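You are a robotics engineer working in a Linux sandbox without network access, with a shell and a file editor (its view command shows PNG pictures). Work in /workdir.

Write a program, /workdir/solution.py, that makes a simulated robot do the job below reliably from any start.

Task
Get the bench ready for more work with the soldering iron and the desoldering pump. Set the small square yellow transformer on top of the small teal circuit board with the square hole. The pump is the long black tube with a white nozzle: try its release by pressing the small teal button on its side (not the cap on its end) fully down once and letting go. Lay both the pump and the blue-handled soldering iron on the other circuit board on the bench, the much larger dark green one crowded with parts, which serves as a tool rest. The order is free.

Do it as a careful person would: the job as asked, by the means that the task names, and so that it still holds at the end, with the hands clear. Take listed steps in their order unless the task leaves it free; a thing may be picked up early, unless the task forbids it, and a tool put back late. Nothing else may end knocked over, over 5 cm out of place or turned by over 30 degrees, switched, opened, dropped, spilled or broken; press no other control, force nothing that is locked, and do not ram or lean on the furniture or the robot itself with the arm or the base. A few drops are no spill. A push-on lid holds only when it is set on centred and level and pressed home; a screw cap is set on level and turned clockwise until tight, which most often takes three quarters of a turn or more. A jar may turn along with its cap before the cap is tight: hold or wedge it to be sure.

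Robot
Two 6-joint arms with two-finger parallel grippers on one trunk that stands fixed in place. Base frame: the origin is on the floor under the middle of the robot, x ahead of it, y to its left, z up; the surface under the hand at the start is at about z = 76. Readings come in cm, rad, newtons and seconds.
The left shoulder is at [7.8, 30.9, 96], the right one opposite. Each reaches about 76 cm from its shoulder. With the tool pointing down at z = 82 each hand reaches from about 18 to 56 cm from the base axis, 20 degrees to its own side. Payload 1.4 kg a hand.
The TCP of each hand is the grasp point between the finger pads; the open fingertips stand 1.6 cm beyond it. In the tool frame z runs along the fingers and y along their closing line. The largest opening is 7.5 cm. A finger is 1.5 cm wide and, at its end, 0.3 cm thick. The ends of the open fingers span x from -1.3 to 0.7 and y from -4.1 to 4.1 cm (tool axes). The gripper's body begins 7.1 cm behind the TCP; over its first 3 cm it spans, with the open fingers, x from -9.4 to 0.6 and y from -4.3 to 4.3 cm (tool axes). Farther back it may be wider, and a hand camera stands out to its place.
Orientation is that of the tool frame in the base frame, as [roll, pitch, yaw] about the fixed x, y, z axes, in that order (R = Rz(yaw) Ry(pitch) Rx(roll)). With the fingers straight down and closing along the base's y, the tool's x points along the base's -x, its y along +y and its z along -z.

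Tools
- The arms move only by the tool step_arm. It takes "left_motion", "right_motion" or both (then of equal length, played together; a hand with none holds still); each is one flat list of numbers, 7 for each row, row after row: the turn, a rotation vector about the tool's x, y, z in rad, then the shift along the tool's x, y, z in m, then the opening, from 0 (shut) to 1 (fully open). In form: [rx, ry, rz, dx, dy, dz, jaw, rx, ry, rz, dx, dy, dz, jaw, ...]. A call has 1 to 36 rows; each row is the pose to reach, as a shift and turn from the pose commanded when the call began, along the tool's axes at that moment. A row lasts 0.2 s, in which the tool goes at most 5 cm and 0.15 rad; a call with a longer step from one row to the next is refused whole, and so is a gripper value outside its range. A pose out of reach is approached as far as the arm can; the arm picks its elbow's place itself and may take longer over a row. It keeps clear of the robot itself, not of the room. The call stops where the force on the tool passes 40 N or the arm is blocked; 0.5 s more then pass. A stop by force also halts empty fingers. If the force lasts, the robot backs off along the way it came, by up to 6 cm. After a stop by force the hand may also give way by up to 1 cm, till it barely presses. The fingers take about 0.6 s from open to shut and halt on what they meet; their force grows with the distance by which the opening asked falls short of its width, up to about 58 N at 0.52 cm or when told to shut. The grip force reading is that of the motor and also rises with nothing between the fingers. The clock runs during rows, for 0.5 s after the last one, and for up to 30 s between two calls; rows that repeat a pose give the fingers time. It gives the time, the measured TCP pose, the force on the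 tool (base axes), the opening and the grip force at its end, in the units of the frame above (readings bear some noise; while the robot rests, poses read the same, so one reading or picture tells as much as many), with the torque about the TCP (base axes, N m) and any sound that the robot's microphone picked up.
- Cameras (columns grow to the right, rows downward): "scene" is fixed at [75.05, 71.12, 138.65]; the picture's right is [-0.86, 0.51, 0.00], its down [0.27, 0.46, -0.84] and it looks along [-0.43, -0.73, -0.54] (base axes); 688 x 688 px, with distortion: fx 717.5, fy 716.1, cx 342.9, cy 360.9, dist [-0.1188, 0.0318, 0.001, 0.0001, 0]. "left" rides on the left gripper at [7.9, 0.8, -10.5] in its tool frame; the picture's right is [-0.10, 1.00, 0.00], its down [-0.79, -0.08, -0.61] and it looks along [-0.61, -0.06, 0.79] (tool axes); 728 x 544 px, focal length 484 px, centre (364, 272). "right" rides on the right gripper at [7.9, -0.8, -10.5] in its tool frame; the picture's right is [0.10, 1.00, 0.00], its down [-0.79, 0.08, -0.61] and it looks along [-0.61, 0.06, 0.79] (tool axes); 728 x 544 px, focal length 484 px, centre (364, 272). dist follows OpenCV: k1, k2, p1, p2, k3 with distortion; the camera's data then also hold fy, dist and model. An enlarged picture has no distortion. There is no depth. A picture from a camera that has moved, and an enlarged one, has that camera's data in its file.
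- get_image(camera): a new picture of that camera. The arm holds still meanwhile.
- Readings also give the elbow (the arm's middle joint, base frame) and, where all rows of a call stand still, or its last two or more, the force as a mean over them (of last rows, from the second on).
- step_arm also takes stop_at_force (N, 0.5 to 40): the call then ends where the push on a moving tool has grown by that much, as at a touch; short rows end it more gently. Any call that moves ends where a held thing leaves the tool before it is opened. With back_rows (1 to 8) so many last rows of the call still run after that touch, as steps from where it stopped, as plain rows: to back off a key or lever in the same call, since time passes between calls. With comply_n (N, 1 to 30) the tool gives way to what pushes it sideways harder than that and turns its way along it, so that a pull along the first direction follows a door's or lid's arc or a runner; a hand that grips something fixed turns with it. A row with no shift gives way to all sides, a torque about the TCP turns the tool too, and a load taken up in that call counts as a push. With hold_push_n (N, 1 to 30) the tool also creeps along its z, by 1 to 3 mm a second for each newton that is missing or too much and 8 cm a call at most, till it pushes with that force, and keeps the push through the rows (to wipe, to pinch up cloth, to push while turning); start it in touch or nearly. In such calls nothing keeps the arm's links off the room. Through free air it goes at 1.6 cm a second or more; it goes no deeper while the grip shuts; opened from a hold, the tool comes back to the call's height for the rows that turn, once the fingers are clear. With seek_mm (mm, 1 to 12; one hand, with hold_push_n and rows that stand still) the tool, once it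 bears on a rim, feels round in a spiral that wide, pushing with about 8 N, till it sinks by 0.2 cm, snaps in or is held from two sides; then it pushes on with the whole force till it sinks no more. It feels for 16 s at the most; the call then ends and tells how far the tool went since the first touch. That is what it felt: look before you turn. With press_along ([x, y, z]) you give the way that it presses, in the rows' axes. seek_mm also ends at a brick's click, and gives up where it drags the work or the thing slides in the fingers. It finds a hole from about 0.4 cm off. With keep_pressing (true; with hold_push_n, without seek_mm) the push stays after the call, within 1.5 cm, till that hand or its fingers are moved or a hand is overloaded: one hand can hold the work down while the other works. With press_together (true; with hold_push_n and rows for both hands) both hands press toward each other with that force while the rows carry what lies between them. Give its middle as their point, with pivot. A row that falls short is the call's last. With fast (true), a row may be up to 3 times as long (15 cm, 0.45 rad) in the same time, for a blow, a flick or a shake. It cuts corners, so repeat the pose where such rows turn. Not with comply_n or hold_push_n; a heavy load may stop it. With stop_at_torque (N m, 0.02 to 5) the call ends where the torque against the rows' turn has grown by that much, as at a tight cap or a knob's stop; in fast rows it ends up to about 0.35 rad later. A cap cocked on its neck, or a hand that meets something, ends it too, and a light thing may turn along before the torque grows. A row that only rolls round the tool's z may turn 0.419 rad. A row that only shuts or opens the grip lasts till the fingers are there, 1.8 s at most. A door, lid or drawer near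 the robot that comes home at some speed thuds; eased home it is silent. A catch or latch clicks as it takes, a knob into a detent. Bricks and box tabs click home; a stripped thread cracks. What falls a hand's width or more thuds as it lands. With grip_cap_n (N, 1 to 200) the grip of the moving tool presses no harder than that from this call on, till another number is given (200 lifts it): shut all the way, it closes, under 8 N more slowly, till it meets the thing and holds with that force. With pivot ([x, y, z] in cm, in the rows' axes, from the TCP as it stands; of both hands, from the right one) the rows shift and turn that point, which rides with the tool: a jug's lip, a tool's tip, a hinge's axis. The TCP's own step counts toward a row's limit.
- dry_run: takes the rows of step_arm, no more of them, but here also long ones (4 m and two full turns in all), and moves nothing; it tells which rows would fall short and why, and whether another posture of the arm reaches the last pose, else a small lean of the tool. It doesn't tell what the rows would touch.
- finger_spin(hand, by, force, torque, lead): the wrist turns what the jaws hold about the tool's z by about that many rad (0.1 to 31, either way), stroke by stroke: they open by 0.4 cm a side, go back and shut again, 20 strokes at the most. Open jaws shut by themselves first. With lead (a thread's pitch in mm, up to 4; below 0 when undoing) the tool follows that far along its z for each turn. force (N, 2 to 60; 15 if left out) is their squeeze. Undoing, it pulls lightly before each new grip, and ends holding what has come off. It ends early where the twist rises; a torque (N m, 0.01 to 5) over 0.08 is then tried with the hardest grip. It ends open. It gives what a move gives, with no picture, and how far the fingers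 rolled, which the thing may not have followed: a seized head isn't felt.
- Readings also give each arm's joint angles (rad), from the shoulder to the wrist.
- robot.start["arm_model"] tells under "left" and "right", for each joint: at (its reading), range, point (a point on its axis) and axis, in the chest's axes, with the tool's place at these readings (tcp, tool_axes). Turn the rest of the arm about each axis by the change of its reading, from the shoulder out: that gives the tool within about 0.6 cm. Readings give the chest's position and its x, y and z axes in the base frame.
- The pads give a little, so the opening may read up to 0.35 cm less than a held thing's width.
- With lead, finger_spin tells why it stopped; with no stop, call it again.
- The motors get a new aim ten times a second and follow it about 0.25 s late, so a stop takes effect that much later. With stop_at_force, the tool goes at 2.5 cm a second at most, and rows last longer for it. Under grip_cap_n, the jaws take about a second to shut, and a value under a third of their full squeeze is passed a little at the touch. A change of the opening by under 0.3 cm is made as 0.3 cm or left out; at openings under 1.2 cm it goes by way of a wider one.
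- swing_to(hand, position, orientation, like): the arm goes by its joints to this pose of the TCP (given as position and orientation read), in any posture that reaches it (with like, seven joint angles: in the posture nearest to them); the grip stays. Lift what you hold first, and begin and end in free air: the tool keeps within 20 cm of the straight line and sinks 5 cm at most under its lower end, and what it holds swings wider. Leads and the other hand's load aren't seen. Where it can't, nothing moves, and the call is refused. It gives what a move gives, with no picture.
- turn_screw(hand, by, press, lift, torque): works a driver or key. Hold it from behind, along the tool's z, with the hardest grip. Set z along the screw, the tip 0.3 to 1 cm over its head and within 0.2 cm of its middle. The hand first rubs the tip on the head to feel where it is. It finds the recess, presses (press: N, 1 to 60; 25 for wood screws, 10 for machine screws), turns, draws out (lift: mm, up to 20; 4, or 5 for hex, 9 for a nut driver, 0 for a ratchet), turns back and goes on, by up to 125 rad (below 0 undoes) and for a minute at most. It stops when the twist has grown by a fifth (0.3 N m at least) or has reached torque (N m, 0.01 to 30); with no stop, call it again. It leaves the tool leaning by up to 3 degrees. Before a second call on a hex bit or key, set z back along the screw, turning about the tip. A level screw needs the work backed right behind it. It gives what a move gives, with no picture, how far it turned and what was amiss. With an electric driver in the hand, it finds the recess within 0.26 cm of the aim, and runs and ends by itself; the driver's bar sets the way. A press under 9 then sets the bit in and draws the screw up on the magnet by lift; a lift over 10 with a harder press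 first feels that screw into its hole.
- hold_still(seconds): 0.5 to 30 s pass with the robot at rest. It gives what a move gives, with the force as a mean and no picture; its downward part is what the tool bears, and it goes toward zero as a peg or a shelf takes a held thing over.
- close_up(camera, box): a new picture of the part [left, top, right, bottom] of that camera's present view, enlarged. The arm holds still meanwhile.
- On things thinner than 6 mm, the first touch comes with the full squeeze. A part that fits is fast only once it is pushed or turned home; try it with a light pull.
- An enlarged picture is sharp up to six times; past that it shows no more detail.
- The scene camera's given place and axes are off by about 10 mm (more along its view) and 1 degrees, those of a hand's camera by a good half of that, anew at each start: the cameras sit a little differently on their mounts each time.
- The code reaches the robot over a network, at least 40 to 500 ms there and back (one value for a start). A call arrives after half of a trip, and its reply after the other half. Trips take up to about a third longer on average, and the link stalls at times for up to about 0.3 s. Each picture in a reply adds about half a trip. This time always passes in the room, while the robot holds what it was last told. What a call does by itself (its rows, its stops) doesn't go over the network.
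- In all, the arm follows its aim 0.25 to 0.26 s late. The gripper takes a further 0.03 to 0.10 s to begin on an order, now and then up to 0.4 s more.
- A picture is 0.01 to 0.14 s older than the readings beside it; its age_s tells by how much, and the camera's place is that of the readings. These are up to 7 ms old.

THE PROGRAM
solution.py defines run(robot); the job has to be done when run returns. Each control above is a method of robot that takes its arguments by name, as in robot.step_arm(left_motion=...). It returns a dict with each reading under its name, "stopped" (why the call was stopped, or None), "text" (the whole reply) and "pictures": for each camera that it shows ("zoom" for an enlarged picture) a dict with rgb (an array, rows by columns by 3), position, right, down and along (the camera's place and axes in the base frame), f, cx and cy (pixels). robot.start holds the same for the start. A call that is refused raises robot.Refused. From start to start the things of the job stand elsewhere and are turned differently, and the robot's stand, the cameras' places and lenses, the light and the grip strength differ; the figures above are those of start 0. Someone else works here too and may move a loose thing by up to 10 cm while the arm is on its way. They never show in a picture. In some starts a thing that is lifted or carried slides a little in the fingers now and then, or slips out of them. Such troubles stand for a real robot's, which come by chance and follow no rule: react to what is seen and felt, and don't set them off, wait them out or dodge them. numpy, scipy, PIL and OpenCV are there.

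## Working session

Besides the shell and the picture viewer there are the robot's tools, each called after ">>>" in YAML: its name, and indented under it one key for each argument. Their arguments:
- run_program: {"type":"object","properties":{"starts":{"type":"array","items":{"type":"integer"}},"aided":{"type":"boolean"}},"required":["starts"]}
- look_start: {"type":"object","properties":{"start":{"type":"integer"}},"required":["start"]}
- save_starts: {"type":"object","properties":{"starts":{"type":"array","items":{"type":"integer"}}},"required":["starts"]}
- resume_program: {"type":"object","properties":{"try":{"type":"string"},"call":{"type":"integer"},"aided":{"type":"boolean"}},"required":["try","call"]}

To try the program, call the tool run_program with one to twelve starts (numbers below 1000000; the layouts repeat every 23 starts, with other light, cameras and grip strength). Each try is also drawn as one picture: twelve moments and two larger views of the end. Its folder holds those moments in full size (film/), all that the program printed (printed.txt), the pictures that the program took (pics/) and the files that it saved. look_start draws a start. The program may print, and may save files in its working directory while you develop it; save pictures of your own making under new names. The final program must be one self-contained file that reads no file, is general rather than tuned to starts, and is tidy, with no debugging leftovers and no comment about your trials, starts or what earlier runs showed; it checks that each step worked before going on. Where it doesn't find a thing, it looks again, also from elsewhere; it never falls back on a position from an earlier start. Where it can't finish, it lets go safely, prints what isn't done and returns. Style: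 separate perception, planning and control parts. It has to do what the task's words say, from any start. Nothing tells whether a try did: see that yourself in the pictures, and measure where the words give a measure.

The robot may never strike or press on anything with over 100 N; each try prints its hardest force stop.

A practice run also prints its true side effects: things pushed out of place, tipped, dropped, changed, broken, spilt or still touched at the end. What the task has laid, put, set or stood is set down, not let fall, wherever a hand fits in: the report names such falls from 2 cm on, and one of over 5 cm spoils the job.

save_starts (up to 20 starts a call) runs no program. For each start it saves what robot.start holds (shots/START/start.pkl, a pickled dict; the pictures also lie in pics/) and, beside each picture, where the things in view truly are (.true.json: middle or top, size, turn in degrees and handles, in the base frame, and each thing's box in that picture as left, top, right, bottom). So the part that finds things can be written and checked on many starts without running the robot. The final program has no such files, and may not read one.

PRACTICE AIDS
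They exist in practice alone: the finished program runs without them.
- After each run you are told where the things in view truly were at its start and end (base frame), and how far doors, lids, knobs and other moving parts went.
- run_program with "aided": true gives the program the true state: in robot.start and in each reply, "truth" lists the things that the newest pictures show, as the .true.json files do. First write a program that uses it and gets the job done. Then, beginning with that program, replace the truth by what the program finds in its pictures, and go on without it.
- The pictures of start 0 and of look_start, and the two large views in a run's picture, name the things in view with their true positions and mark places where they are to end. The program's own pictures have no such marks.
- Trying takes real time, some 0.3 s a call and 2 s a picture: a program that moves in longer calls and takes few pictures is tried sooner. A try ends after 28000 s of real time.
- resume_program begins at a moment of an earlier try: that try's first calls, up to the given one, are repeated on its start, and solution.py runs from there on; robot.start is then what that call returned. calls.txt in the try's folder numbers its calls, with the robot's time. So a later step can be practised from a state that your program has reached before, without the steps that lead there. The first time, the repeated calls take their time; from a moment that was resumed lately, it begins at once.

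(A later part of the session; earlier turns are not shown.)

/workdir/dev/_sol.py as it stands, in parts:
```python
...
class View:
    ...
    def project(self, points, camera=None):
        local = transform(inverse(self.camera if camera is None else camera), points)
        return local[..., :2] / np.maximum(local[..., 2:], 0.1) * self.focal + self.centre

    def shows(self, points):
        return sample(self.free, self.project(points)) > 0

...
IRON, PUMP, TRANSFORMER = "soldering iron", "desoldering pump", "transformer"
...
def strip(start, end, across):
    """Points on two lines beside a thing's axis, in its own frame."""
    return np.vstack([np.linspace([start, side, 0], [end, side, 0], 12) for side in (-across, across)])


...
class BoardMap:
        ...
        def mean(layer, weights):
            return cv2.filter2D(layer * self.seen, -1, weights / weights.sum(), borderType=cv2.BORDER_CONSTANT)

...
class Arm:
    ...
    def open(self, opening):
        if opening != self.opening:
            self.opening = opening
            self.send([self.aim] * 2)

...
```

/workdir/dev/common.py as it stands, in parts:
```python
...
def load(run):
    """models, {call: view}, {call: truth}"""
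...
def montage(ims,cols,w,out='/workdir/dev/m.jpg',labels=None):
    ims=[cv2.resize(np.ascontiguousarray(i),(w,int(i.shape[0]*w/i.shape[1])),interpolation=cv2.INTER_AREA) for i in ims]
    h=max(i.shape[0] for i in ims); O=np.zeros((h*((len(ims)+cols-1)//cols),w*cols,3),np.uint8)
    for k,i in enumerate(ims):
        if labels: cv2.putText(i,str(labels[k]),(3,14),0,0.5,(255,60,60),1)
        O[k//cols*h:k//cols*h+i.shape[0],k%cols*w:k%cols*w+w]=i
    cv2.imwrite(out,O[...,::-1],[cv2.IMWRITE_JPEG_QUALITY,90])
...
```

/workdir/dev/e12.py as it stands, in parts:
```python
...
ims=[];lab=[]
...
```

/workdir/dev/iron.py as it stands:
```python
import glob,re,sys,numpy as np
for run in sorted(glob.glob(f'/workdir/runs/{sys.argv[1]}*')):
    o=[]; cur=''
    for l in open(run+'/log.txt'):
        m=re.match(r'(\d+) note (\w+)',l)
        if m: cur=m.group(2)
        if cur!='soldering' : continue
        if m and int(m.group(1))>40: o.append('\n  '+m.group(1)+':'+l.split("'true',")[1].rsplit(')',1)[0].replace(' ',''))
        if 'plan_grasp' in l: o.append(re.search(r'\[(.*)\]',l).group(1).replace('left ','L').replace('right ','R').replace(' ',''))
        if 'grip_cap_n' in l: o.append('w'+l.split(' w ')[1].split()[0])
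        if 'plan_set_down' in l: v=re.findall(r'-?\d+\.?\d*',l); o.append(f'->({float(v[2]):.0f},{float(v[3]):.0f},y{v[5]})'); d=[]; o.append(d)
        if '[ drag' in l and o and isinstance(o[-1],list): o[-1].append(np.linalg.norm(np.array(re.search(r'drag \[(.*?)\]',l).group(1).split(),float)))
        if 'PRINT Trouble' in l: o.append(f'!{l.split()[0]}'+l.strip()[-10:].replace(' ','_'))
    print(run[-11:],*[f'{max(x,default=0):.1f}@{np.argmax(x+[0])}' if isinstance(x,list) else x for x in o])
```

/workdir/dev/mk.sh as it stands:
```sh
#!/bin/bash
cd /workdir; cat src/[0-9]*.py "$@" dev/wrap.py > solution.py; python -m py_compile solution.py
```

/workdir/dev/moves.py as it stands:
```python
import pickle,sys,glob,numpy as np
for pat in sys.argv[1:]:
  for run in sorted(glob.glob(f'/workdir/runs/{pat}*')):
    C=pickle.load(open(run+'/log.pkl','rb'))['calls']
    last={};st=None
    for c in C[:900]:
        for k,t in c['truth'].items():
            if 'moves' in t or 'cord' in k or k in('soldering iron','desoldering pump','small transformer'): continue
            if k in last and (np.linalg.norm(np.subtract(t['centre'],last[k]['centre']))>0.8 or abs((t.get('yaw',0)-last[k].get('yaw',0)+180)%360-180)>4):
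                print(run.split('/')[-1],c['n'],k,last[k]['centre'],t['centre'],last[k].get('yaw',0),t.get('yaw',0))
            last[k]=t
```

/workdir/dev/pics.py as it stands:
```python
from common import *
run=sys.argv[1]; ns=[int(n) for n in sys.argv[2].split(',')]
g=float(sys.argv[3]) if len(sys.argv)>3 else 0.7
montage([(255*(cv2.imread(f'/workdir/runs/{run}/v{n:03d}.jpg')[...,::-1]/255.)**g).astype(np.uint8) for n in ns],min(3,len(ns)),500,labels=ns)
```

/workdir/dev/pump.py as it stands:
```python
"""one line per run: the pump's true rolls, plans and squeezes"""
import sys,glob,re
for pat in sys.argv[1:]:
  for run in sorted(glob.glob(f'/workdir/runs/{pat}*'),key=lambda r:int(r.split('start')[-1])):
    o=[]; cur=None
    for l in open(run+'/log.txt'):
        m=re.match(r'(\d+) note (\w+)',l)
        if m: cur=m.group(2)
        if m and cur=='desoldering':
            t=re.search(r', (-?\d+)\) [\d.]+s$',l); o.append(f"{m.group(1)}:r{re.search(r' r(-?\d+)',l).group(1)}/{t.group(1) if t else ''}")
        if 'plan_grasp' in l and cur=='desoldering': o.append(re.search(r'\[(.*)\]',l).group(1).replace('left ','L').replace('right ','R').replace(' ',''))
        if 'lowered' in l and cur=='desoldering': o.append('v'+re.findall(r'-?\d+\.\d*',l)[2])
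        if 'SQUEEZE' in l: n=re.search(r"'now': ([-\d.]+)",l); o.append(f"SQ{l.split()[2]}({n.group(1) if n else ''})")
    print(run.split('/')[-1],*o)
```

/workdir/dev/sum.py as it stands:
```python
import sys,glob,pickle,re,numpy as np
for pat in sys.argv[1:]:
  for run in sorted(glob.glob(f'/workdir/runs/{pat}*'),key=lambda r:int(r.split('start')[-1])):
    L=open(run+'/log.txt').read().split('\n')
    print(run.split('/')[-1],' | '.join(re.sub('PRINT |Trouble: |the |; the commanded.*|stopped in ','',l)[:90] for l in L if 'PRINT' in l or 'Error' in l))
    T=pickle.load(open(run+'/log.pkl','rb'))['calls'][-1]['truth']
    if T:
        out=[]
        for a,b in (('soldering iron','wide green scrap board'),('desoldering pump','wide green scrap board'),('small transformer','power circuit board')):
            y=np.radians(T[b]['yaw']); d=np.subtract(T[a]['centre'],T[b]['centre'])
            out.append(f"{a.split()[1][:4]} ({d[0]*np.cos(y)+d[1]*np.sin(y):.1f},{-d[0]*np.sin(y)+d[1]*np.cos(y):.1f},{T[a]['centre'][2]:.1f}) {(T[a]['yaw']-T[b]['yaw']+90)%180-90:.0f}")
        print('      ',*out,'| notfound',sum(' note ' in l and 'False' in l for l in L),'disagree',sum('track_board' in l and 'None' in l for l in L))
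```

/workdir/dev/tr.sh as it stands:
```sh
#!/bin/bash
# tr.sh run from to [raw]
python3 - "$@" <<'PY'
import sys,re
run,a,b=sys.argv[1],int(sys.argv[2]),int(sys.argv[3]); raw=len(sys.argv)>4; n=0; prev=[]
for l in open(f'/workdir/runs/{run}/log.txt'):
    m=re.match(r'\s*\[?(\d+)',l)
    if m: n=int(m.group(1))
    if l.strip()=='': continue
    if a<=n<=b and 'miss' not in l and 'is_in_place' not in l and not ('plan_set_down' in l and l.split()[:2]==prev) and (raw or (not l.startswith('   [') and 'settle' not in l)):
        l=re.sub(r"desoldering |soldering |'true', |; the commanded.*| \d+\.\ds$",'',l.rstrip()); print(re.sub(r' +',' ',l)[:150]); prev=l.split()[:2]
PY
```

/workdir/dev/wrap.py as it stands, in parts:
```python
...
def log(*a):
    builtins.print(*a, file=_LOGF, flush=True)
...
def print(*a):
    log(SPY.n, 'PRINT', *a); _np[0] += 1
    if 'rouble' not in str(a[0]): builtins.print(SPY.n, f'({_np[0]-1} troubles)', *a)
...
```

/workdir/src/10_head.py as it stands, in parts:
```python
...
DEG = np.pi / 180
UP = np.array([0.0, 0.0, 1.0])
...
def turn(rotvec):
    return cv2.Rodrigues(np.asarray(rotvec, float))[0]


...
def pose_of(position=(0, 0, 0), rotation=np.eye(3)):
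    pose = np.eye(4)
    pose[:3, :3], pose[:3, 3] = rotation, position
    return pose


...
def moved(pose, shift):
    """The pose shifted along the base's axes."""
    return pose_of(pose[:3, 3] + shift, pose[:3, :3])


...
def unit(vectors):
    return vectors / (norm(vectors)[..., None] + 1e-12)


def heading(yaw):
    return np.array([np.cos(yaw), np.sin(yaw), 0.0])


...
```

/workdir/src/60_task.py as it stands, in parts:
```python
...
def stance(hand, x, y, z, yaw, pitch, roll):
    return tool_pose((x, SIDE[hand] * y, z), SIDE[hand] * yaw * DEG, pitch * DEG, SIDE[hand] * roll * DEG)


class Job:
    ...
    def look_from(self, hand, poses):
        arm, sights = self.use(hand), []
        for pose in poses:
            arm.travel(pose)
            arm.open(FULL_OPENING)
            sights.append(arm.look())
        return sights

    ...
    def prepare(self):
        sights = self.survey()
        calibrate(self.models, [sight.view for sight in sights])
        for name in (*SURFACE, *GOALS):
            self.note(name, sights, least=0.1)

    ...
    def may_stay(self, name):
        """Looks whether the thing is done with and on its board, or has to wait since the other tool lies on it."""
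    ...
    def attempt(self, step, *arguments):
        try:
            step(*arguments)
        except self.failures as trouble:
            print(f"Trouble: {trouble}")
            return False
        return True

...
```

```bash
cd /workdir/dev; rm -rf ../runs/*/pics; ./py sum.py 018; ./py pump.py 018; ./py moves.py 018; ./py iron.py 018 | grep "G(\|start"
```

```text
018_start41 75 something holds right hand back | 384 right arm stopped: row 7 (right hand): held thing left tool | 562 The job is done.
       iron (0.4,2.7,77.7) 17 pump (-0.1,-3.2,78.2) 14 tran (1.8,0.9,78.2) -89 | notfound 0 disagree 0
018_start45 76 something holds right hand back | 375 The job is done.
       iron (0.3,-3.1,78.1) 0 pump (-0.1,2.5,78.0) 9 tran (2.3,0.7,78.2) 1 | notfound 0 disagree 0
018_start46 296 The job is done.
       iron (-0.6,2.2,78.1) 4 pump (-0.1,-3.8,78.1) -1 tran (2.1,0.4,78.2) 2 | notfound 0 disagree 0
018_start50 332 The job is done.
       iron (-0.6,-3.2,78.1) -2 pump (-0.1,2.4,78.1) 6 tran (2.0,0.7,78.2) 1 | notfound 0 disagree 0
018_start64 74 something holds right hand back | 430 The job is done.
       iron (0.0,2.5,78.3) -1 pump (0.0,-3.8,78.0) 2 tran (2.0,0.7,78.2) -89 | notfound 0 disagree 0
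018_start68 75 something holds right hand back | 377 The job is done.
       iron (-1.9,-4.6,77.8) 10 pump (-0.0,2.7,78.3) 10 tran (1.7,0.7,78.2) 1 | notfound 0 disagree 0
018_start87 75 something holds right hand back | 429 something keeps right hand from its place | 496 The job is done.
       iron (-0.2,3.2,78.4) 7 pump (0.2,-3.1,78.0) 2 tran (2.1,1.0,78.2) -89 | notfound 0 disagree 0
018_start91 72 something holds right hand back | 380 The job is done.
       iron (-2.0,-4.7,77.8) 9 pump (0.1,2.6,78.2) 13 tran (2.0,0.5,78.2) 0 | notfound 0 disagree 0
018_start41 39:r28/30 45:r30/30 161:r28/29 1.92LG(1.0,0,35,-15) v0.01 v-0.87 204:r31/29 1.32LG(1.0,0,25,-15) v0.06 v-0.93 248:r30/29 1.31LG(1.0,0,25,-15) v-0.01 v-0.8 290:r30/29 1.31LG(1.0,0,25,-15) v-0.02 v-0.99 333:r57/59 0.86LG(-2.9,0,5,-10) v0.01 SQ2.29(0.2) 366:r117/121 0.72RG(1.0,180,20,-5) v-0.17 403:r119/121 0.47RG(1.0,180,20,0) v-0.28 v-1.12 457:r78/123 463:r180/123 469:r125/123 549:r125/123
018_start45 39:r30/30 45:r31/30 159:r31/30 0.85LG(1.0,180,0,15) v-0.27 v-0.8 202:r56/59 1.14RG(-2.9,180,20,15) v0.03 SQ2.24(0.2) 235:r30/29 0.25RG(1.0,180,15,0) v-0.26 v-0.71 282:r56/59 361:r52/59
018_start46 39:r30/29 45:r27/29 114:r-119/-121 0.81LG(-2.9,0,15,-10) v-0.28 SQ2.28(0.2) 148:r-118/-119 0.45RG(1.0,180,15,0) v-0.33 v-1.21 200:r-127/-141 278:r-130/-141
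018_start50 39:r33/29 45:r30/29 112:r30/29 3.35LG(1.0,0,25,-5) v-0.39 v-0.91 157:r57/59 3.00LG(-2.9,180,-15,5) 3.03LG(1.0,0,35,-5) v-0.15 SQ2.25(0.2) 190:r106/121 1.29RG(1.0,180,30,-5) v-0.07 v-0.54 237:r79/109 314:r76/109
018_start64 39:r29/30 45:r29/30 163:r29/29 1.92LG(1.0,0,35,-15) v-0.04 v-0.62 210:r26/29 0.30LG(1.0,0,0,-20) v-0.24 v-0.67 254:r82/89 0.35LG(-2.9,0,5,-5) v0. SQ2.28(0.2) 287:r125/121 2.47RG(1.0,180,5,-15) v-0.19 v-0.54 339:r34/61 417:r73/61
018_start68 39:r30/30 45:r31/30 158:r31/30 0.85LG(1.0,180,0,15) v-0.4 v-1.13 201:r55/59 1.16RG(-2.9,180,20,15) v-0.25 SQ2.18(0.2) 237:r114/119 0.25RG(1.0,180,15,0) v-0.25 v-0.64 284:r75/145 363:r74/145
018_start87 39:r28/30 45:r28/30 163:r29/29 1.92LG(1.0,0,35,-15) v-0.04 v-0.65 209:r27/29 0.30LG(1.0,0,0,-20) v-0.03 v-0.52 256:r57/59 0.44LG(-2.9,0,10,-15) v-0.02 SQ2.3(0.2) 290:r109/121 2.46RG(1.0,180,5,-15) v0.17 v-0.48 344:r101/89 424:r21/89 4.21RG(1.0,180,0,0) 4.21RG(1.0,180,0,0) 447:r99/97 483:r107/97
018_start91 39:r29/30 45:r32/30 160:r35/30 0.85LG(1.0,180,0,15) v-0.01 v-0.9 204:r76/89 0.83LG(-2.9,180,10,5) v-0.01 SQ2.27(0.2) 237:r55/59 0.25RG(1.0,180,15,0) v-0.23 v-0.84 286:r63/107 366:r63/107
018_start45 32 wide green scrap board [38.2, -21.8, 76.8] [39.7, -29.5, 76.8] 19.0 19.0
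018_start50 73 steel parts dish [76.8, -22.9, 77.0] [75.3, -22.3, 77.0] -87.0 -69.0
018_start50 74 steel parts dish [75.3, -22.3, 77.0] [74.1, -22.2, 77.0] -69.0 -55.0
018_start50 75 steel parts dish [74.1, -22.2, 77.0] [72.6, -22.0, 77.0] -55.0 -35.0
018_start41 
  58:[61.9,-7.3,77.3],174.0 2.35RG(0.3,180,35,0) w1.83 ->(54,-34,y-95) 4.2@3 !75_hand_back ->(58,-16,y124) 0.9@9 
  103:[58.8,-16.6,77.3],131.0 3.28RG(0.3,180,20,5) 3.28RG(0.3,180,20,5) w1.74 ->(54,-33,y-80) 0.8@0 
018_start45 
  58:[54.9,-6.0,77.3],175.0 2.75RG(0.3,180,20,0) 2.75RG(0.3,180,20,0) w2.07 ->(38,-32,y-160) 3.7@2 !76_hand_back ->(51,-11,y-94) 0.8@0 
  104:[52.5,-10.4,77.1],-91.0 1.62RG(-3.6,180,15,0) w1.5 ->(42,-31,y-160) 0.8@11 
018_start46 
  58:[54.3,-12.0,77.1],1.0 0.25RG(0.3,0,15,0) w1.73 ->(45,-36,y86) 1.0@11 
018_start50 
  58:[65.5,-7.7,77.1],173.0 2.03RG(0.3,180,40,5) w1.8 ->(43,-28,y-134) 1.2@0 
018_start64 
  58:[61.9,-7.3,77.3],174.0 2.68RG(0.3,180,35,0) 2.68RG(0.3,180,35,0) w1.82 ->(54,-34,y-95) 4.3@3 !74_hand_back ->(58,-16,y124) 1.0@10 
  103:[59.1,-16.4,77.4],129.0 3.03RG(-3.6,180,20,10) 3.03RG(-3.6,180,20,10) w1.56 ->(54,-29,y-80) 0.9@4 
018_start68 
  58:[54.9,-6.0,77.3],175.0 2.42RG(0.3,180,20,0) w2.02 ->(37,-25,y-162) 4.9@2 !75_hand_back ->(50,-10,y-78) 0.8@9 
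  103:[51.6,-9.5,77.1],-75.0 1.49RG(-3.6,180,5,0) w1.5 ->(41,-23,y-162) 0.8@10 
018_start87 
  58:[61.9,-7.3,77.3],174.0 3.13RG(-0.7,180,35,5) 3.13RG(-0.7,180,35,5) w1.86 ->(54,-33,y-95) 5.0@3 !75_hand_back ->(59,-16,y124) 0.9@0 
  102:[59.7,-14.6,77.3],128.0 4.03RG(-3.6,0,-15,-10) 4.03RG(-3.6,0,-15,-10) w1.54 ->(54,-28,y100) 1.0@15 
018_start91 
  58:[54.9,-6.0,77.3],175.0 2.75RG(0.3,180,20,0) 2.75RG(0.3,180,20,0) w2.0 ->(37,-25,y-162) 4.8@2 !72_hand_back ->(50,-10,y-79) 0.8@9 
  100:[51.0,-9.5,77.1],-76.0 0.86RG(-2.2,180,0,0) w1.65 ->(39,-24,y-162) 0.9@10 
```

```bash
cd /workdir/dev; ./tr.sh 018_start41 160 335 | grep "note pump\|plan_" | cut -c1-150; ./tr.sh 018_start87 340 450 | grep "pump\|plan_\|PRINT" | cut -c1-150; cat > e16.py <<'E'
import glob,re
for run in sorted(glob.glob('/workdir/runs/01[0123468]*')):
    o=[]
    for l in open(run+'/log.txt'):
        if "'grip_cap_n': 40" in l or "'grip_cap_n': 50" in l: w=l.split(' w ')[1].split(); o.append(l.split()[2]+w[0]+('*'+w[1] if '50}' in l else ''))
    if any('*' in x for x in o): print(run[-11:].replace('_start',':'),*o,end=' | ')
E
./py e16.py; ./py pics.py 018_start50 54,56,58
```

```text
161 note pump True (53.62,7.37,77.09|y-66 e1 r28) [0.88] ([52.5, 8.6, 77.1], -65.0, 29)
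161 plan_grasp [1.92 left G(1.0,0,35,-15)] 
176 plan_set_down [0.07 (45.60,8.43,78.20|y77 e-33 r156)] 
204 note pump True (46.79,8.73,77.10|y-91 e1 r31) [0.96] ([45.7, 9.7, 77.1], -89.0, 29)
204 plan_grasp [1.32 left G(1.0,0,25,-15)] 
220 plan_set_down [0.06 (45.58,8.13,78.26|y81 e-23 r158)] 
248 note pump True (47.02,8.07,77.13|y-90 e1 r30) [0.97] ([45.9, 9.1, 77.1], -89.0, 29)
248 plan_grasp [1.31 left G(1.0,0,25,-15)] 
262 plan_set_down [0.06 (45.58,8.13,78.26|y81 e-23 r158)] 
290 note pump True (46.86,8.28,77.13|y-90 e1 r30) [0.97] ([45.8, 9.3, 77.1], -89.0, 29)
290 plan_grasp [1.31 left G(1.0,0,25,-15)] 
305 plan_set_down [0.06 (45.58,8.13,78.26|y81 e-23 r158)] 
333 note pump True (46.28,8.37,77.05|y-90 e1 r57) [0.94] ([45.2, 9.4, 77.1], -89.0, 59)
333 plan_grasp [0.86 left G(-2.9,0,5,-10)] 
344 note pump True (48.81,-33.45,77.94|y103 e4 r101) [0.74] ([48.3, -32.4, 78.0], 104.0, 89)
357 plan_grasp [0.55 right G(0.0,0,20,0)] 
369 plan_set_down [1.10 (35.51,-7.21,79.62|y-142 e-20 r180)] 
424 note pump True (49.49,-33.31,76.53|y105 e-2 r21) [0.75] ([48.3, -32.4, 78.0], 104.0, 89)
424 plan_grasp [4.21 right G(1.0,180,0,0)] 
424 plan_grasp [4.21 right G(1.0,180,0,0)] 
427 track_thing pump (49.33,-33.02,76.53|y105 e-2 r19) [0.29] ([48.3, -32.4, 78.0], 104.0, 89)
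429 PRINT Trouble: something keeps the right hand from its place
447 note pump True (48.73,-33.36,78.12|y103 e4 r99) [0.74] ([48.3, -32.3, 78.0], 104.0, 97)
/010:0 r2.04 l2.28*45.9 | /010:1 l2.02 r2.3*52.8 r2.05 r2.89 | 010:11 l2.11 r2.41*50.0 r2.11 | 010:12 l2.06 r2.3*46.1 r2.11 | /010:4 l2.08 r2.29*46.5 r2.05 r2.08 | /010:5 l2.13 r2.32*50.9 r2.05 | /010:6 l2.07 r2.29*46.7 r2.07 | /010:7 r2.05 r2.03 l2.27*45.4 | /010:8 l2.07 r2.29*53.4 r2.11 | 011:10 l2.08 r2.27*47.2 r2.06 | 011:16 l2.11 r2.26*46.9 r2.06 | 011:21 l2.09 r2.28*50.2 | /011:5 l2.05 l2.05 r2.24*50.4 r2.13 | 012:10 r2.1 r2.1 l2.27*46.3 r2.06 | 012:11 l2.24*50.5 r2.07 | 012:13 l0.0 l2.26*52.6 l2.07 | 012:14 l2.1 l2.27*55.5 r2.03 | /012:4 l2.11 l2.26*46.6 r2.08 | /012:7 l1.94*46.1 l2.3*46.0 r2.07 | 013:12 l2.09 r2.06 r2.33*48.0 r2.04 | 013:15 l2.22*50.2 r2.07 | 013:17 l2.07 l2.24*55.1 r2.04 r2.04 | 013:18 l2.11 l2.09 l2.3*45.7 r2.11 | 013:19 l2.09 l2.3*53.4 r2.07 | 013:20 l2.1 r2.34*48.1 r2.03 | 013:22 l2.09 l2.29*47.5 r2.05 | /013:8 l2.04 r2.05 l2.07 l2.27*53.1 l2.05 | 014:25 l2.09 l2.29*45.9 l2.03 | 014:26 r2.05 l2.1 l2.3*48.5 r2.05 | 014:27 l2.05 l2.09 l2.3*47.2 r2.09 | 014:28 l2.05 l2.3*50.8 r2.1 | 014:30 l1.95*45.7 l2.28*46.3 r2.08 | 014:32 l2.11 l2.11 l2.3*51.1 r2.07 r2.03 | 014:39 l2.07 l2.28*46.4 r2.04 | 014:44 l2.11 l2.26*48.8 l2.03 | 016:35 l2.11 r2.11 l2.3*47.2 r2.11 | 016:36 l2.09 r2.04 r2.09 l2.04 l2.28*53.3 l2.11 | 016:37 l2.11 l2.29*55.2 r2.05 | 016:38 l2.21*49.5 r2.03 | 016:40 l2.11 l2.28*55.8 r2.04 | 016:41 l2.33*45.5 l2.05 r2.08 r2.05 | 016:42 l2.1 r2.02 l2.1 l2.31*53.7 r2.04 | 016:43 l2.09 l2.13 l2.28*47.5 r2.05 r2.05 | 018:41 l2.11 l2.11 l2.11 l2.11 l2.29*44.9 r2.08 r2.05 | 018:45 l2.11 r2.24*47.8 r2.04 | 018:46 l2.28*45.7 r2.04 | 018:50 l2.07 l2.25*46.6 r2.07 | 018:64 l2.09 l2.09 l2.28*44.9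 r2.06 | 018:68 l2.11 r2.18*47.5 r2.05 | 018:87 l2.11 l2.08 l2.3*44.8 r2.11 | 018:91 l2.08 l2.27*46.7 r2.05 | 
```

View /workdir/dev/m.jpg

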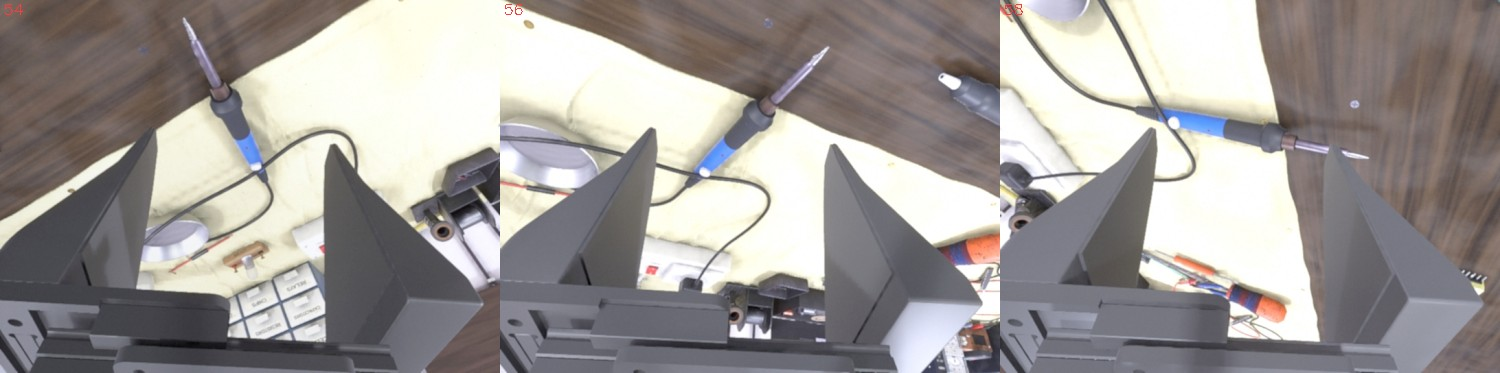

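```bash
cd /workdir/dev; cat > var.py <<'E'
import os, re
def _order(self): return (IRON,)
Job.order = _order
_pc = plan_carry
_V = []
def plan_carry(model, name, start, end, places):
    way = _pc(model, name, start, end, places)
    if not _V:
        k = 0
        while True:
            try: os.mkdir(f'/tmp/variant{k}'); break
            except FileExistsError: k += 1
        m = re.search(r'start(\d+)', os.getcwd())
        _V.append(int(m.group(1)) // 23 % 4 if m else k % 4)
    v = _V[0]
    log('VARIANT', v, os.getcwd())
    def tilted(tool, angle):
        along = np.sign(start[:3, 0] @ places[IRON][:3, 0]) * unit(tool[:3, 0] * [1, 1, 0])
        return pose_of(tool[:3, 3], turn(np.cross(UP, along) * angle) @ tool[:3, :3])
    if v in (1, 3): way = [moved(start, [46 - start[0, 3], 0, 0])] + way
    if v == 2: way = [moved(start, [-8, 12, 0]), moved(start, [-18, 10, 0])] + way
    if v in (0, 3): way = [tilted(moved(start, [-3, 0, 0.5]), 10 * DEG)] + [tilted(p, 10 * DEG) for p in way] + [end]
    return way
def _work(self):
    self.prepare(); self.may_stay(IRON); self.attempt(self.advance, IRON)
    self.look_from('right', [stance('right', 50, 12, 92, -15, 22, 0)])
    print(SPY.truth['steel parts dish'])
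Job.work = _work
E
rm -rf /tmp/variant*; ./mk.sh dev/var.py
```

```text
(no output)
```

>>> run_program:
  starts: [1016,1039,1062,1085]
  aided: true

```text
start 1016: the program ran to its end; ended at 171 s after 84 calls; force stops 0; side effects: none; picture: runs/019_start1016/film.png
truly, at the start (base frame, cm): small transformer middle [44.9, 11.6, 76.6], turned 78.0 degrees; power circuit board middle [36.8, -2.7, 76.9], turned -163.0 degrees; pump release button middle [52.7, 15.1, 78.1], slid to -0.0 (shut 0.0, open 0.2); desoldering pump middle [53.3, 12.2, 77.1], turned -90.0 degrees; wide green scrap board middle [43.1, -25.2, 76.8], turned 46.0 degrees; soldering iron middle [65.5, -7.7, 77.1], turned 173.0 degrees; pump plunger middle [53.3, 19.9, 77.1], slid to -0.0 (shut 0.0, open 4.0); large screwdriver middle [81.0, 28.5, 77.1], turned -15.0 degrees
truly, at the end (base frame, cm): small transformer middle [44.9, 11.6, 76.6], turned 78.0 degrees; power circuit board middle [36.8, -2.7, 76.9], turned -163.0 degrees; pump release button middle [52.7, 15.1, 78.1], slid to -0.0 (shut 0.0, open 0.2); desoldering pump middle [53.3, 12.2, 77.1], turned -90.0 degrees; wide green scrap board middle [43.5, -25.0, 76.8], turned 46.0 degrees; soldering iron middle [45.3, -27.4, 78.1], turned -135.0 degrees; iron temperature wheel middle [49.7, -23.2, 78.2], turned to 25.0 degrees (shut -125.0, open 125.0); soldering iron cord middle [73.0, -12.3, 77.4]; steel parts dish middle [72.2, -22.7, 77.0], turned -43.0 degrees; white solvent dish middle [69.0, -34.0, 77.7], turned -90.0 degrees; pump plunger middle [53.3, 19.9, 77.1], slid to -0.0 (shut 0.0, open 4.0); spliced stiff wire middle [87.2, -24.4, 76.3], turned -82.0 degrees; blue bottle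 cap middle [85.0, -34.5, 87.1], turned -90.0 degrees; alcohol bottle middle [85.0, -34.5, 81.8], turned -90.0 degrees
truly, parts that move: pump release button slides from 0 (shut) to 2 (open) mm: -0 at the start, -0 to -0 on the way, -0 at the end; pump plunger slides from 0 (shut) to 40 (open) mm: -0 at the start, -0 to -0 on the way, -0 at the end; iron temperature wheel turns from -125 (shut) to 125 (open) degrees: 25 at the start, 25 to 25 on the way, 25 at the end; nipper handle turns from 0 (shut) to 30 (open) degrees: 29.8 at the start, 29.8 to 29.8 on the way, 29.8 at the end; bench outlet switch turns from -12 (shut) to 12 (open) degrees: -12 at the start, -12 to -12 on the way, -12 at the end
84 (0 troubles) {'name': 'steel parts dish', 'centre': [72.2, -22.7, 77.0], 'size': [10.0, 9.8, 1.9], 'yaw': -43.0, 'tilt': 0, 'foot_top_z': [76.0, 77.9]}

start 1039: the program ran to its end; ended at 161 s after 67 calls; force stops 0; side effects: none; picture: runs/019_start1039/film.png
truly, at the start (base frame, cm): small transformer middle [44.9, 11.6, 76.6], turned 78.0 degrees; power circuit board middle [36.8, -2.7, 76.9], turned -163.0 degrees; pump release button middle [52.7, 15.1, 78.1], slid to -0.0 (shut 0.0, open 0.2); desoldering pump middle [53.3, 12.2, 77.1], turned -90.0 degrees; wide green scrap board middle [43.1, -25.2, 76.8], turned 46.0 degrees; soldering iron middle [65.5, -7.7, 77.1], turned 173.0 degrees; pump plunger middle [53.3, 19.9, 77.1], slid to -0.0 (shut 0.0, open 4.0); large screwdriver middle [81.0, 28.5, 77.1], turned -15.0 degrees
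truly, at the end (base frame, cm): small transformer middle [44.9, 11.6, 76.6], turned 78.0 degrees; power circuit board middle [36.8, -2.7, 76.9], turned -163.0 degrees; pump release button middle [52.7, 15.1, 78.1], slid to -0.0 (shut 0.0, open 0.2); desoldering pump middle [53.3, 12.2, 77.1], turned -90.0 degrees; wide green scrap board middle [43.1, -25.2, 76.8], turned 46.0 degrees; soldering iron middle [64.6, -8.0, 77.1], turned 174.0 degrees; iron temperature wheel middle [70.6, -8.7, 77.7], turned to 25.0 degrees (shut -125.0, open 125.0); soldering iron cord middle [79.2, -11.8, 77.4]; white solvent dish middle [69.0, -34.0, 77.7], turned -90.0 degrees; steel parts dish middle [77.0, -23.0, 77.0], turned -90.0 degrees; pump plunger middle [53.3, 19.9, 77.1], slid to -0.0 (shut 0.0, open 4.0); spliced stiff wire middle [87.2, -24.4, 76.3], turned -82.0 degrees; blue bottle cap middle [85.0, -34.5, 87.1], turned -90.0 degrees; alcohol bottle middle [85.0, -34.5, 81.8], turned -90.0 degrees
truly, parts that move: pump release button slides from 0 (shut) to 2 (open) mm: -0 at the start, -0 to -0 on the way, -0 at the end; pump plunger slides from 0 (shut) to 40 (open) mm: -0 at the start, -0 to -0 on the way, -0 at the end; iron temperature wheel turns from -125 (shut) to 125 (open) degrees: 25 at the start, 25 to 25 on the way, 25 at the end; nipper handle turns from 0 (shut) to 30 (open) degrees: 29.8 at the start, 29.8 to 29.8 on the way, 29.8 at the end; bench outlet switch turns from -12 (shut) to 12 (open) degrees: -12 at the start, -12 to -12 on the way, -12 at the end
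67 (1 troubles) {'name': 'steel parts dish', 'centre': [77.0, -23.0, 77.0], 'size': [10.0, 9.8, 1.9], 'yaw': -90.0, 'tilt': 0, 'foot_top_z': [76.0, 77.9]}

start 1062: the program ran to its end; ended at 170 s after 87 calls; force stops 0; side effects: none; picture: runs/019_start1062/film.png
truly, at the start (base frame, cm): small transformer middle [44.9, 11.6, 76.6], turned 78.0 degrees; power circuit board middle [36.8, -2.7, 76.9], turned -163.0 degrees; desoldering pump middle [53.3, 12.2, 77.1], turned -90.0 degrees; wide green scrap board middle [43.1, -25.2, 76.8], turned 46.0 degrees; soldering iron middle [65.5, -7.7, 77.1], turned 173.0 degrees; iron temperature wheel middle [71.5, -8.6, 77.6], turned to 25.0 degrees (shut -125.0, open 125.0); white solvent dish middle [69.0, -34.0, 77.7], turned -90.0 degrees; pump plunger middle [53.3, 19.9, 77.1], slid to -0.0 (shut 0.0, open 4.0)
truly, at the end (base frame, cm): small transformer middle [44.9, 11.6, 76.6], turned 78.0 degrees; power circuit board middle [36.8, -2.7, 76.9], turned -163.0 degrees; desoldering pump middle [53.2, 12.2, 77.1], turned -91.0 degrees; wide green scrap board middle [43.3, -25.0, 76.8], turned 46.0 degrees; soldering iron middle [45.2, -27.4, 78.1], turned -134.0 degrees; soldering iron cord middle [72.9, -8.8, 77.4]; steel parts dish middle [72.5, -16.8, 77.0], turned 9.0 degrees; white solvent dish middle [69.0, -34.0, 77.7], turned -90.0 degrees; pump plunger middle [53.3, 19.9, 77.1], slid to -0.0 (shut 0.0, open 4.0); spliced stiff wire middle [87.2, -24.4, 76.3], turned -82.0 degrees; blue bottle cap middle [85.0, -34.5, 87.1], turned -90.0 degrees; alcohol bottle middle [85.0, -34.5, 81.8], turned -90.0 degrees
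truly, parts that move: iron temperature wheel turns from -125 (shut) to 125 (open) degrees: 25 at the start, 25 to 25 on the way, 25 at the end; pump plunger slides from 0 (shut) to 40 (open) mm: -0 at the start, -0 to -0 on the way, -0 at the end; pump release button slides from 0 (shut) to 2 (open) mm: -0 at the start, -0 to -0 on the way, -0 at the end; nipper handle turns from 0 (shut) to 30 (open) degrees: 29.8 at the start, 29.8 to 29.8 on the way, 29.8 at the end; bench outlet switch turns from -12 (shut) to 12 (open) degrees: -12 at the start, -12 to -12 on the way, -12 at the end
87 (0 troubles) {'name': 'steel parts dish', 'centre': [72.5, -16.8, 77.0], 'size': [10.0, 9.8, 1.9], 'yaw': 9.0, 'tilt': 0, 'foot_top_z': [76.0, 77.9]}

start 1085: the program ran to its end; ended at 168 s after 85 calls; force stops 0; side effects: none; picture: runs/019_start1085/film.png
truly, at the start (base frame, cm): small transformer middle [44.9, 11.6, 76.6], turned 78.0 degrees; power circuit board middle [36.8, -2.7, 76.9], turned -163.0 degrees; pump release button middle [52.7, 15.1, 78.1], slid to -0.0 (shut 0.0, open 0.2); desoldering pump middle [53.3, 12.2, 77.1], turned -90.0 degrees; wide green scrap board middle [43.1, -25.2, 76.8], turned 46.0 degrees; soldering iron middle [65.5, -7.7, 77.1], turned 173.0 degrees; pump plunger middle [53.3, 19.9, 77.1], slid to -0.0 (shut 0.0, open 4.0)
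truly, at the end (base frame, cm): small transformer middle [44.9, 11.6, 76.6], turned 78.0 degrees; power circuit board middle [36.8, -2.7, 76.9], turned -163.0 degrees; pump release button middle [52.7, 15.1, 78.1], slid to -0.0 (shut 0.0, open 0.2); desoldering pump middle [53.3, 12.2, 77.1], turned -90.0 degrees; wide green scrap board middle [43.1, -25.2, 76.8], turned 46.0 degrees; soldering iron middle [45.5, -27.2, 78.1], turned -135.0 degrees; iron temperature wheel middle [49.8, -22.9, 78.2], turned to 25.0 degrees (shut -125.0, open 125.0); soldering iron cord middle [73.0, -11.6, 77.4]; steel parts dish middle [71.8, -21.8, 77.0], turned -26.0 degrees; white solvent dish middle [69.0, -34.0, 77.7], turned -90.0 degrees; pump plunger middle [53.3, 19.9, 77.1], slid to -0.0 (shut 0.0, open 4.0); spliced stiff wire middle [87.2, -24.4, 76.3], turned -82.0 degrees; blue bottle cap middle [85.0, -34.5, 87.1], turned -90.0 degrees; alcohol bottle middle [85.0, -34.5, 81.8], turned -90.0 degrees
truly, parts that move: pump release button slides from 0 (shut) to 2 (open) mm: -0 at the start, -0 to -0 on the way, -0 at the end; pump plunger slides from 0 (shut) to 40 (open) mm: -0 at the start, -0 to -0 on the way, -0 at the end; iron temperature wheel turns from -125 (shut) to 125 (open) degrees: 25 at the start, 25 to 25 on the way, 25 at the end; nipper handle turns from 0 (shut) to 30 (open) degrees: 29.8 at the start, 29.8 to 29.8 on the way, 29.8 at the end; bench outlet switch turns from -12 (shut) to 12 (open) degrees: -12 at the start, -12 to -12 on the way, -12 at the end
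85 (0 troubles) {'name': 'steel parts dish', 'centre': [71.8, -21.8, 77.0], 'size': [10.0, 9.8, 1.9], 'yaw': -26.0, 'tilt': 0, 'foot_top_z': [76.0, 77.9]}
```

```bash
cd /workdir/dev; rm -rf ../runs/*/pics; grep -h VARIANT ../runs/019*/log.txt; python - <<'E'
import pickle,glob
for run in ['005_start4','010_start4','012_start4','014_start27','018_start50']:
    try: C=pickle.load(open(f'/workdir/runs/{run}/log.pkl','rb'))['calls']
    except Exception as e: print(run,e); continue
    print(run,C[-1]['truth'].get('steel parts dish',{}).get('centre'),[l.strip()[:70] for l in open(f'/workdir/runs/{run}/log.txt') if 'plan_' in l][:2] if glob.glob(f'/workdir/runs/{run}/log.txt') else '')
E
cat > e17.py <<'E'
from common import *
M,V,T=load('018_start50'); ims=[];lab=[]
c=np.array([77,-21,77.]); k=14
X,Y=np.meshgrid(np.arange(95,60,-1/k),np.arange(2,-36,-1/k),indexing='ij'); P=np.stack([X,Y,0*X+77],-1)
ring=np.array([c+8*heading(a) for a in np.arange(0,6.2,0.3)])
for n in sorted([n for n in V if n<66],key=lambda n:-V[n].shows(ring).mean()-0.003*V[n].eye[2])[:2]:
    px=V[n].project(P).astype(np.float32); ims.append(cv2.remap(V[n].rgb,px[...,0],px[...,1],cv2.INTER_CUBIC)); lab.append(n)
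p=pickle.load(open('/workdir/shots/4/start.pkl','rb'))['pictures']['scene']
L=(P-p['position'])@np.array([p['right'],p['down'],p['along']]).T; u,v=L[...,0]/L[...,2],L[...,1]/L[...,2]; r2=u*u+v*v; d=p['dist']; kk=1+d[0]*r2+d[1]*r2*r2
ims.append(cv2.remap(np.ascontiguousarray(p['rgb']),(u*kk*p['f']+p['cx']).astype(np.float32),(v*kk*p['fy']+p['cy']).astype(np.float32),cv2.INTER_CUBIC)); lab.append('scene')
montage(ims,3,480,labels=lab)
E
./py e17.py
```

```text
VARIANT 0 /workdir/runs/019_start1016
VARIANT 2 /workdir/runs/019_start1062
VARIANT 3 /workdir/runs/019_start1085
005_start4 list indices must be integers or slices, not str
010_start4 [72.4, -21.8, 77.0] ['51 plan_grasp soldering iron [right G(0.3,180,40,0)]    1.6s', '61 plan_set_down soldering iron [-0.58 (43.28,-28.37,78.09|y-134 e-40 ']
012_start4 [75.0, -22.7, 77.0] ['64 plan_grasp  [2.03 right G(0.3,180,40,5)]    1.3s', '77 plan_set_down  [-0.58 (50.88,-27.57,78.09|y-134 e-40 r180)]    0.1s']
014_start27 [72.7, -21.9, 77.0] ['58 plan_grasp  [2.03 right G(0.3,180,40,5)]    1.4s', '71 plan_set_down  [-0.58 (43.28,-28.37,78.09|y-134 e-40 r180)]    0.2s']
018_start50 [72.6, -22.0, 77.0] ['58 plan_grasp  [2.03 right G(0.3,180,40,5)]    1.6s', '69 plan_set_down  [-0.58 (43.28,-28.37,78.09|y-134 e-40 r180)]    0.1s']
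```

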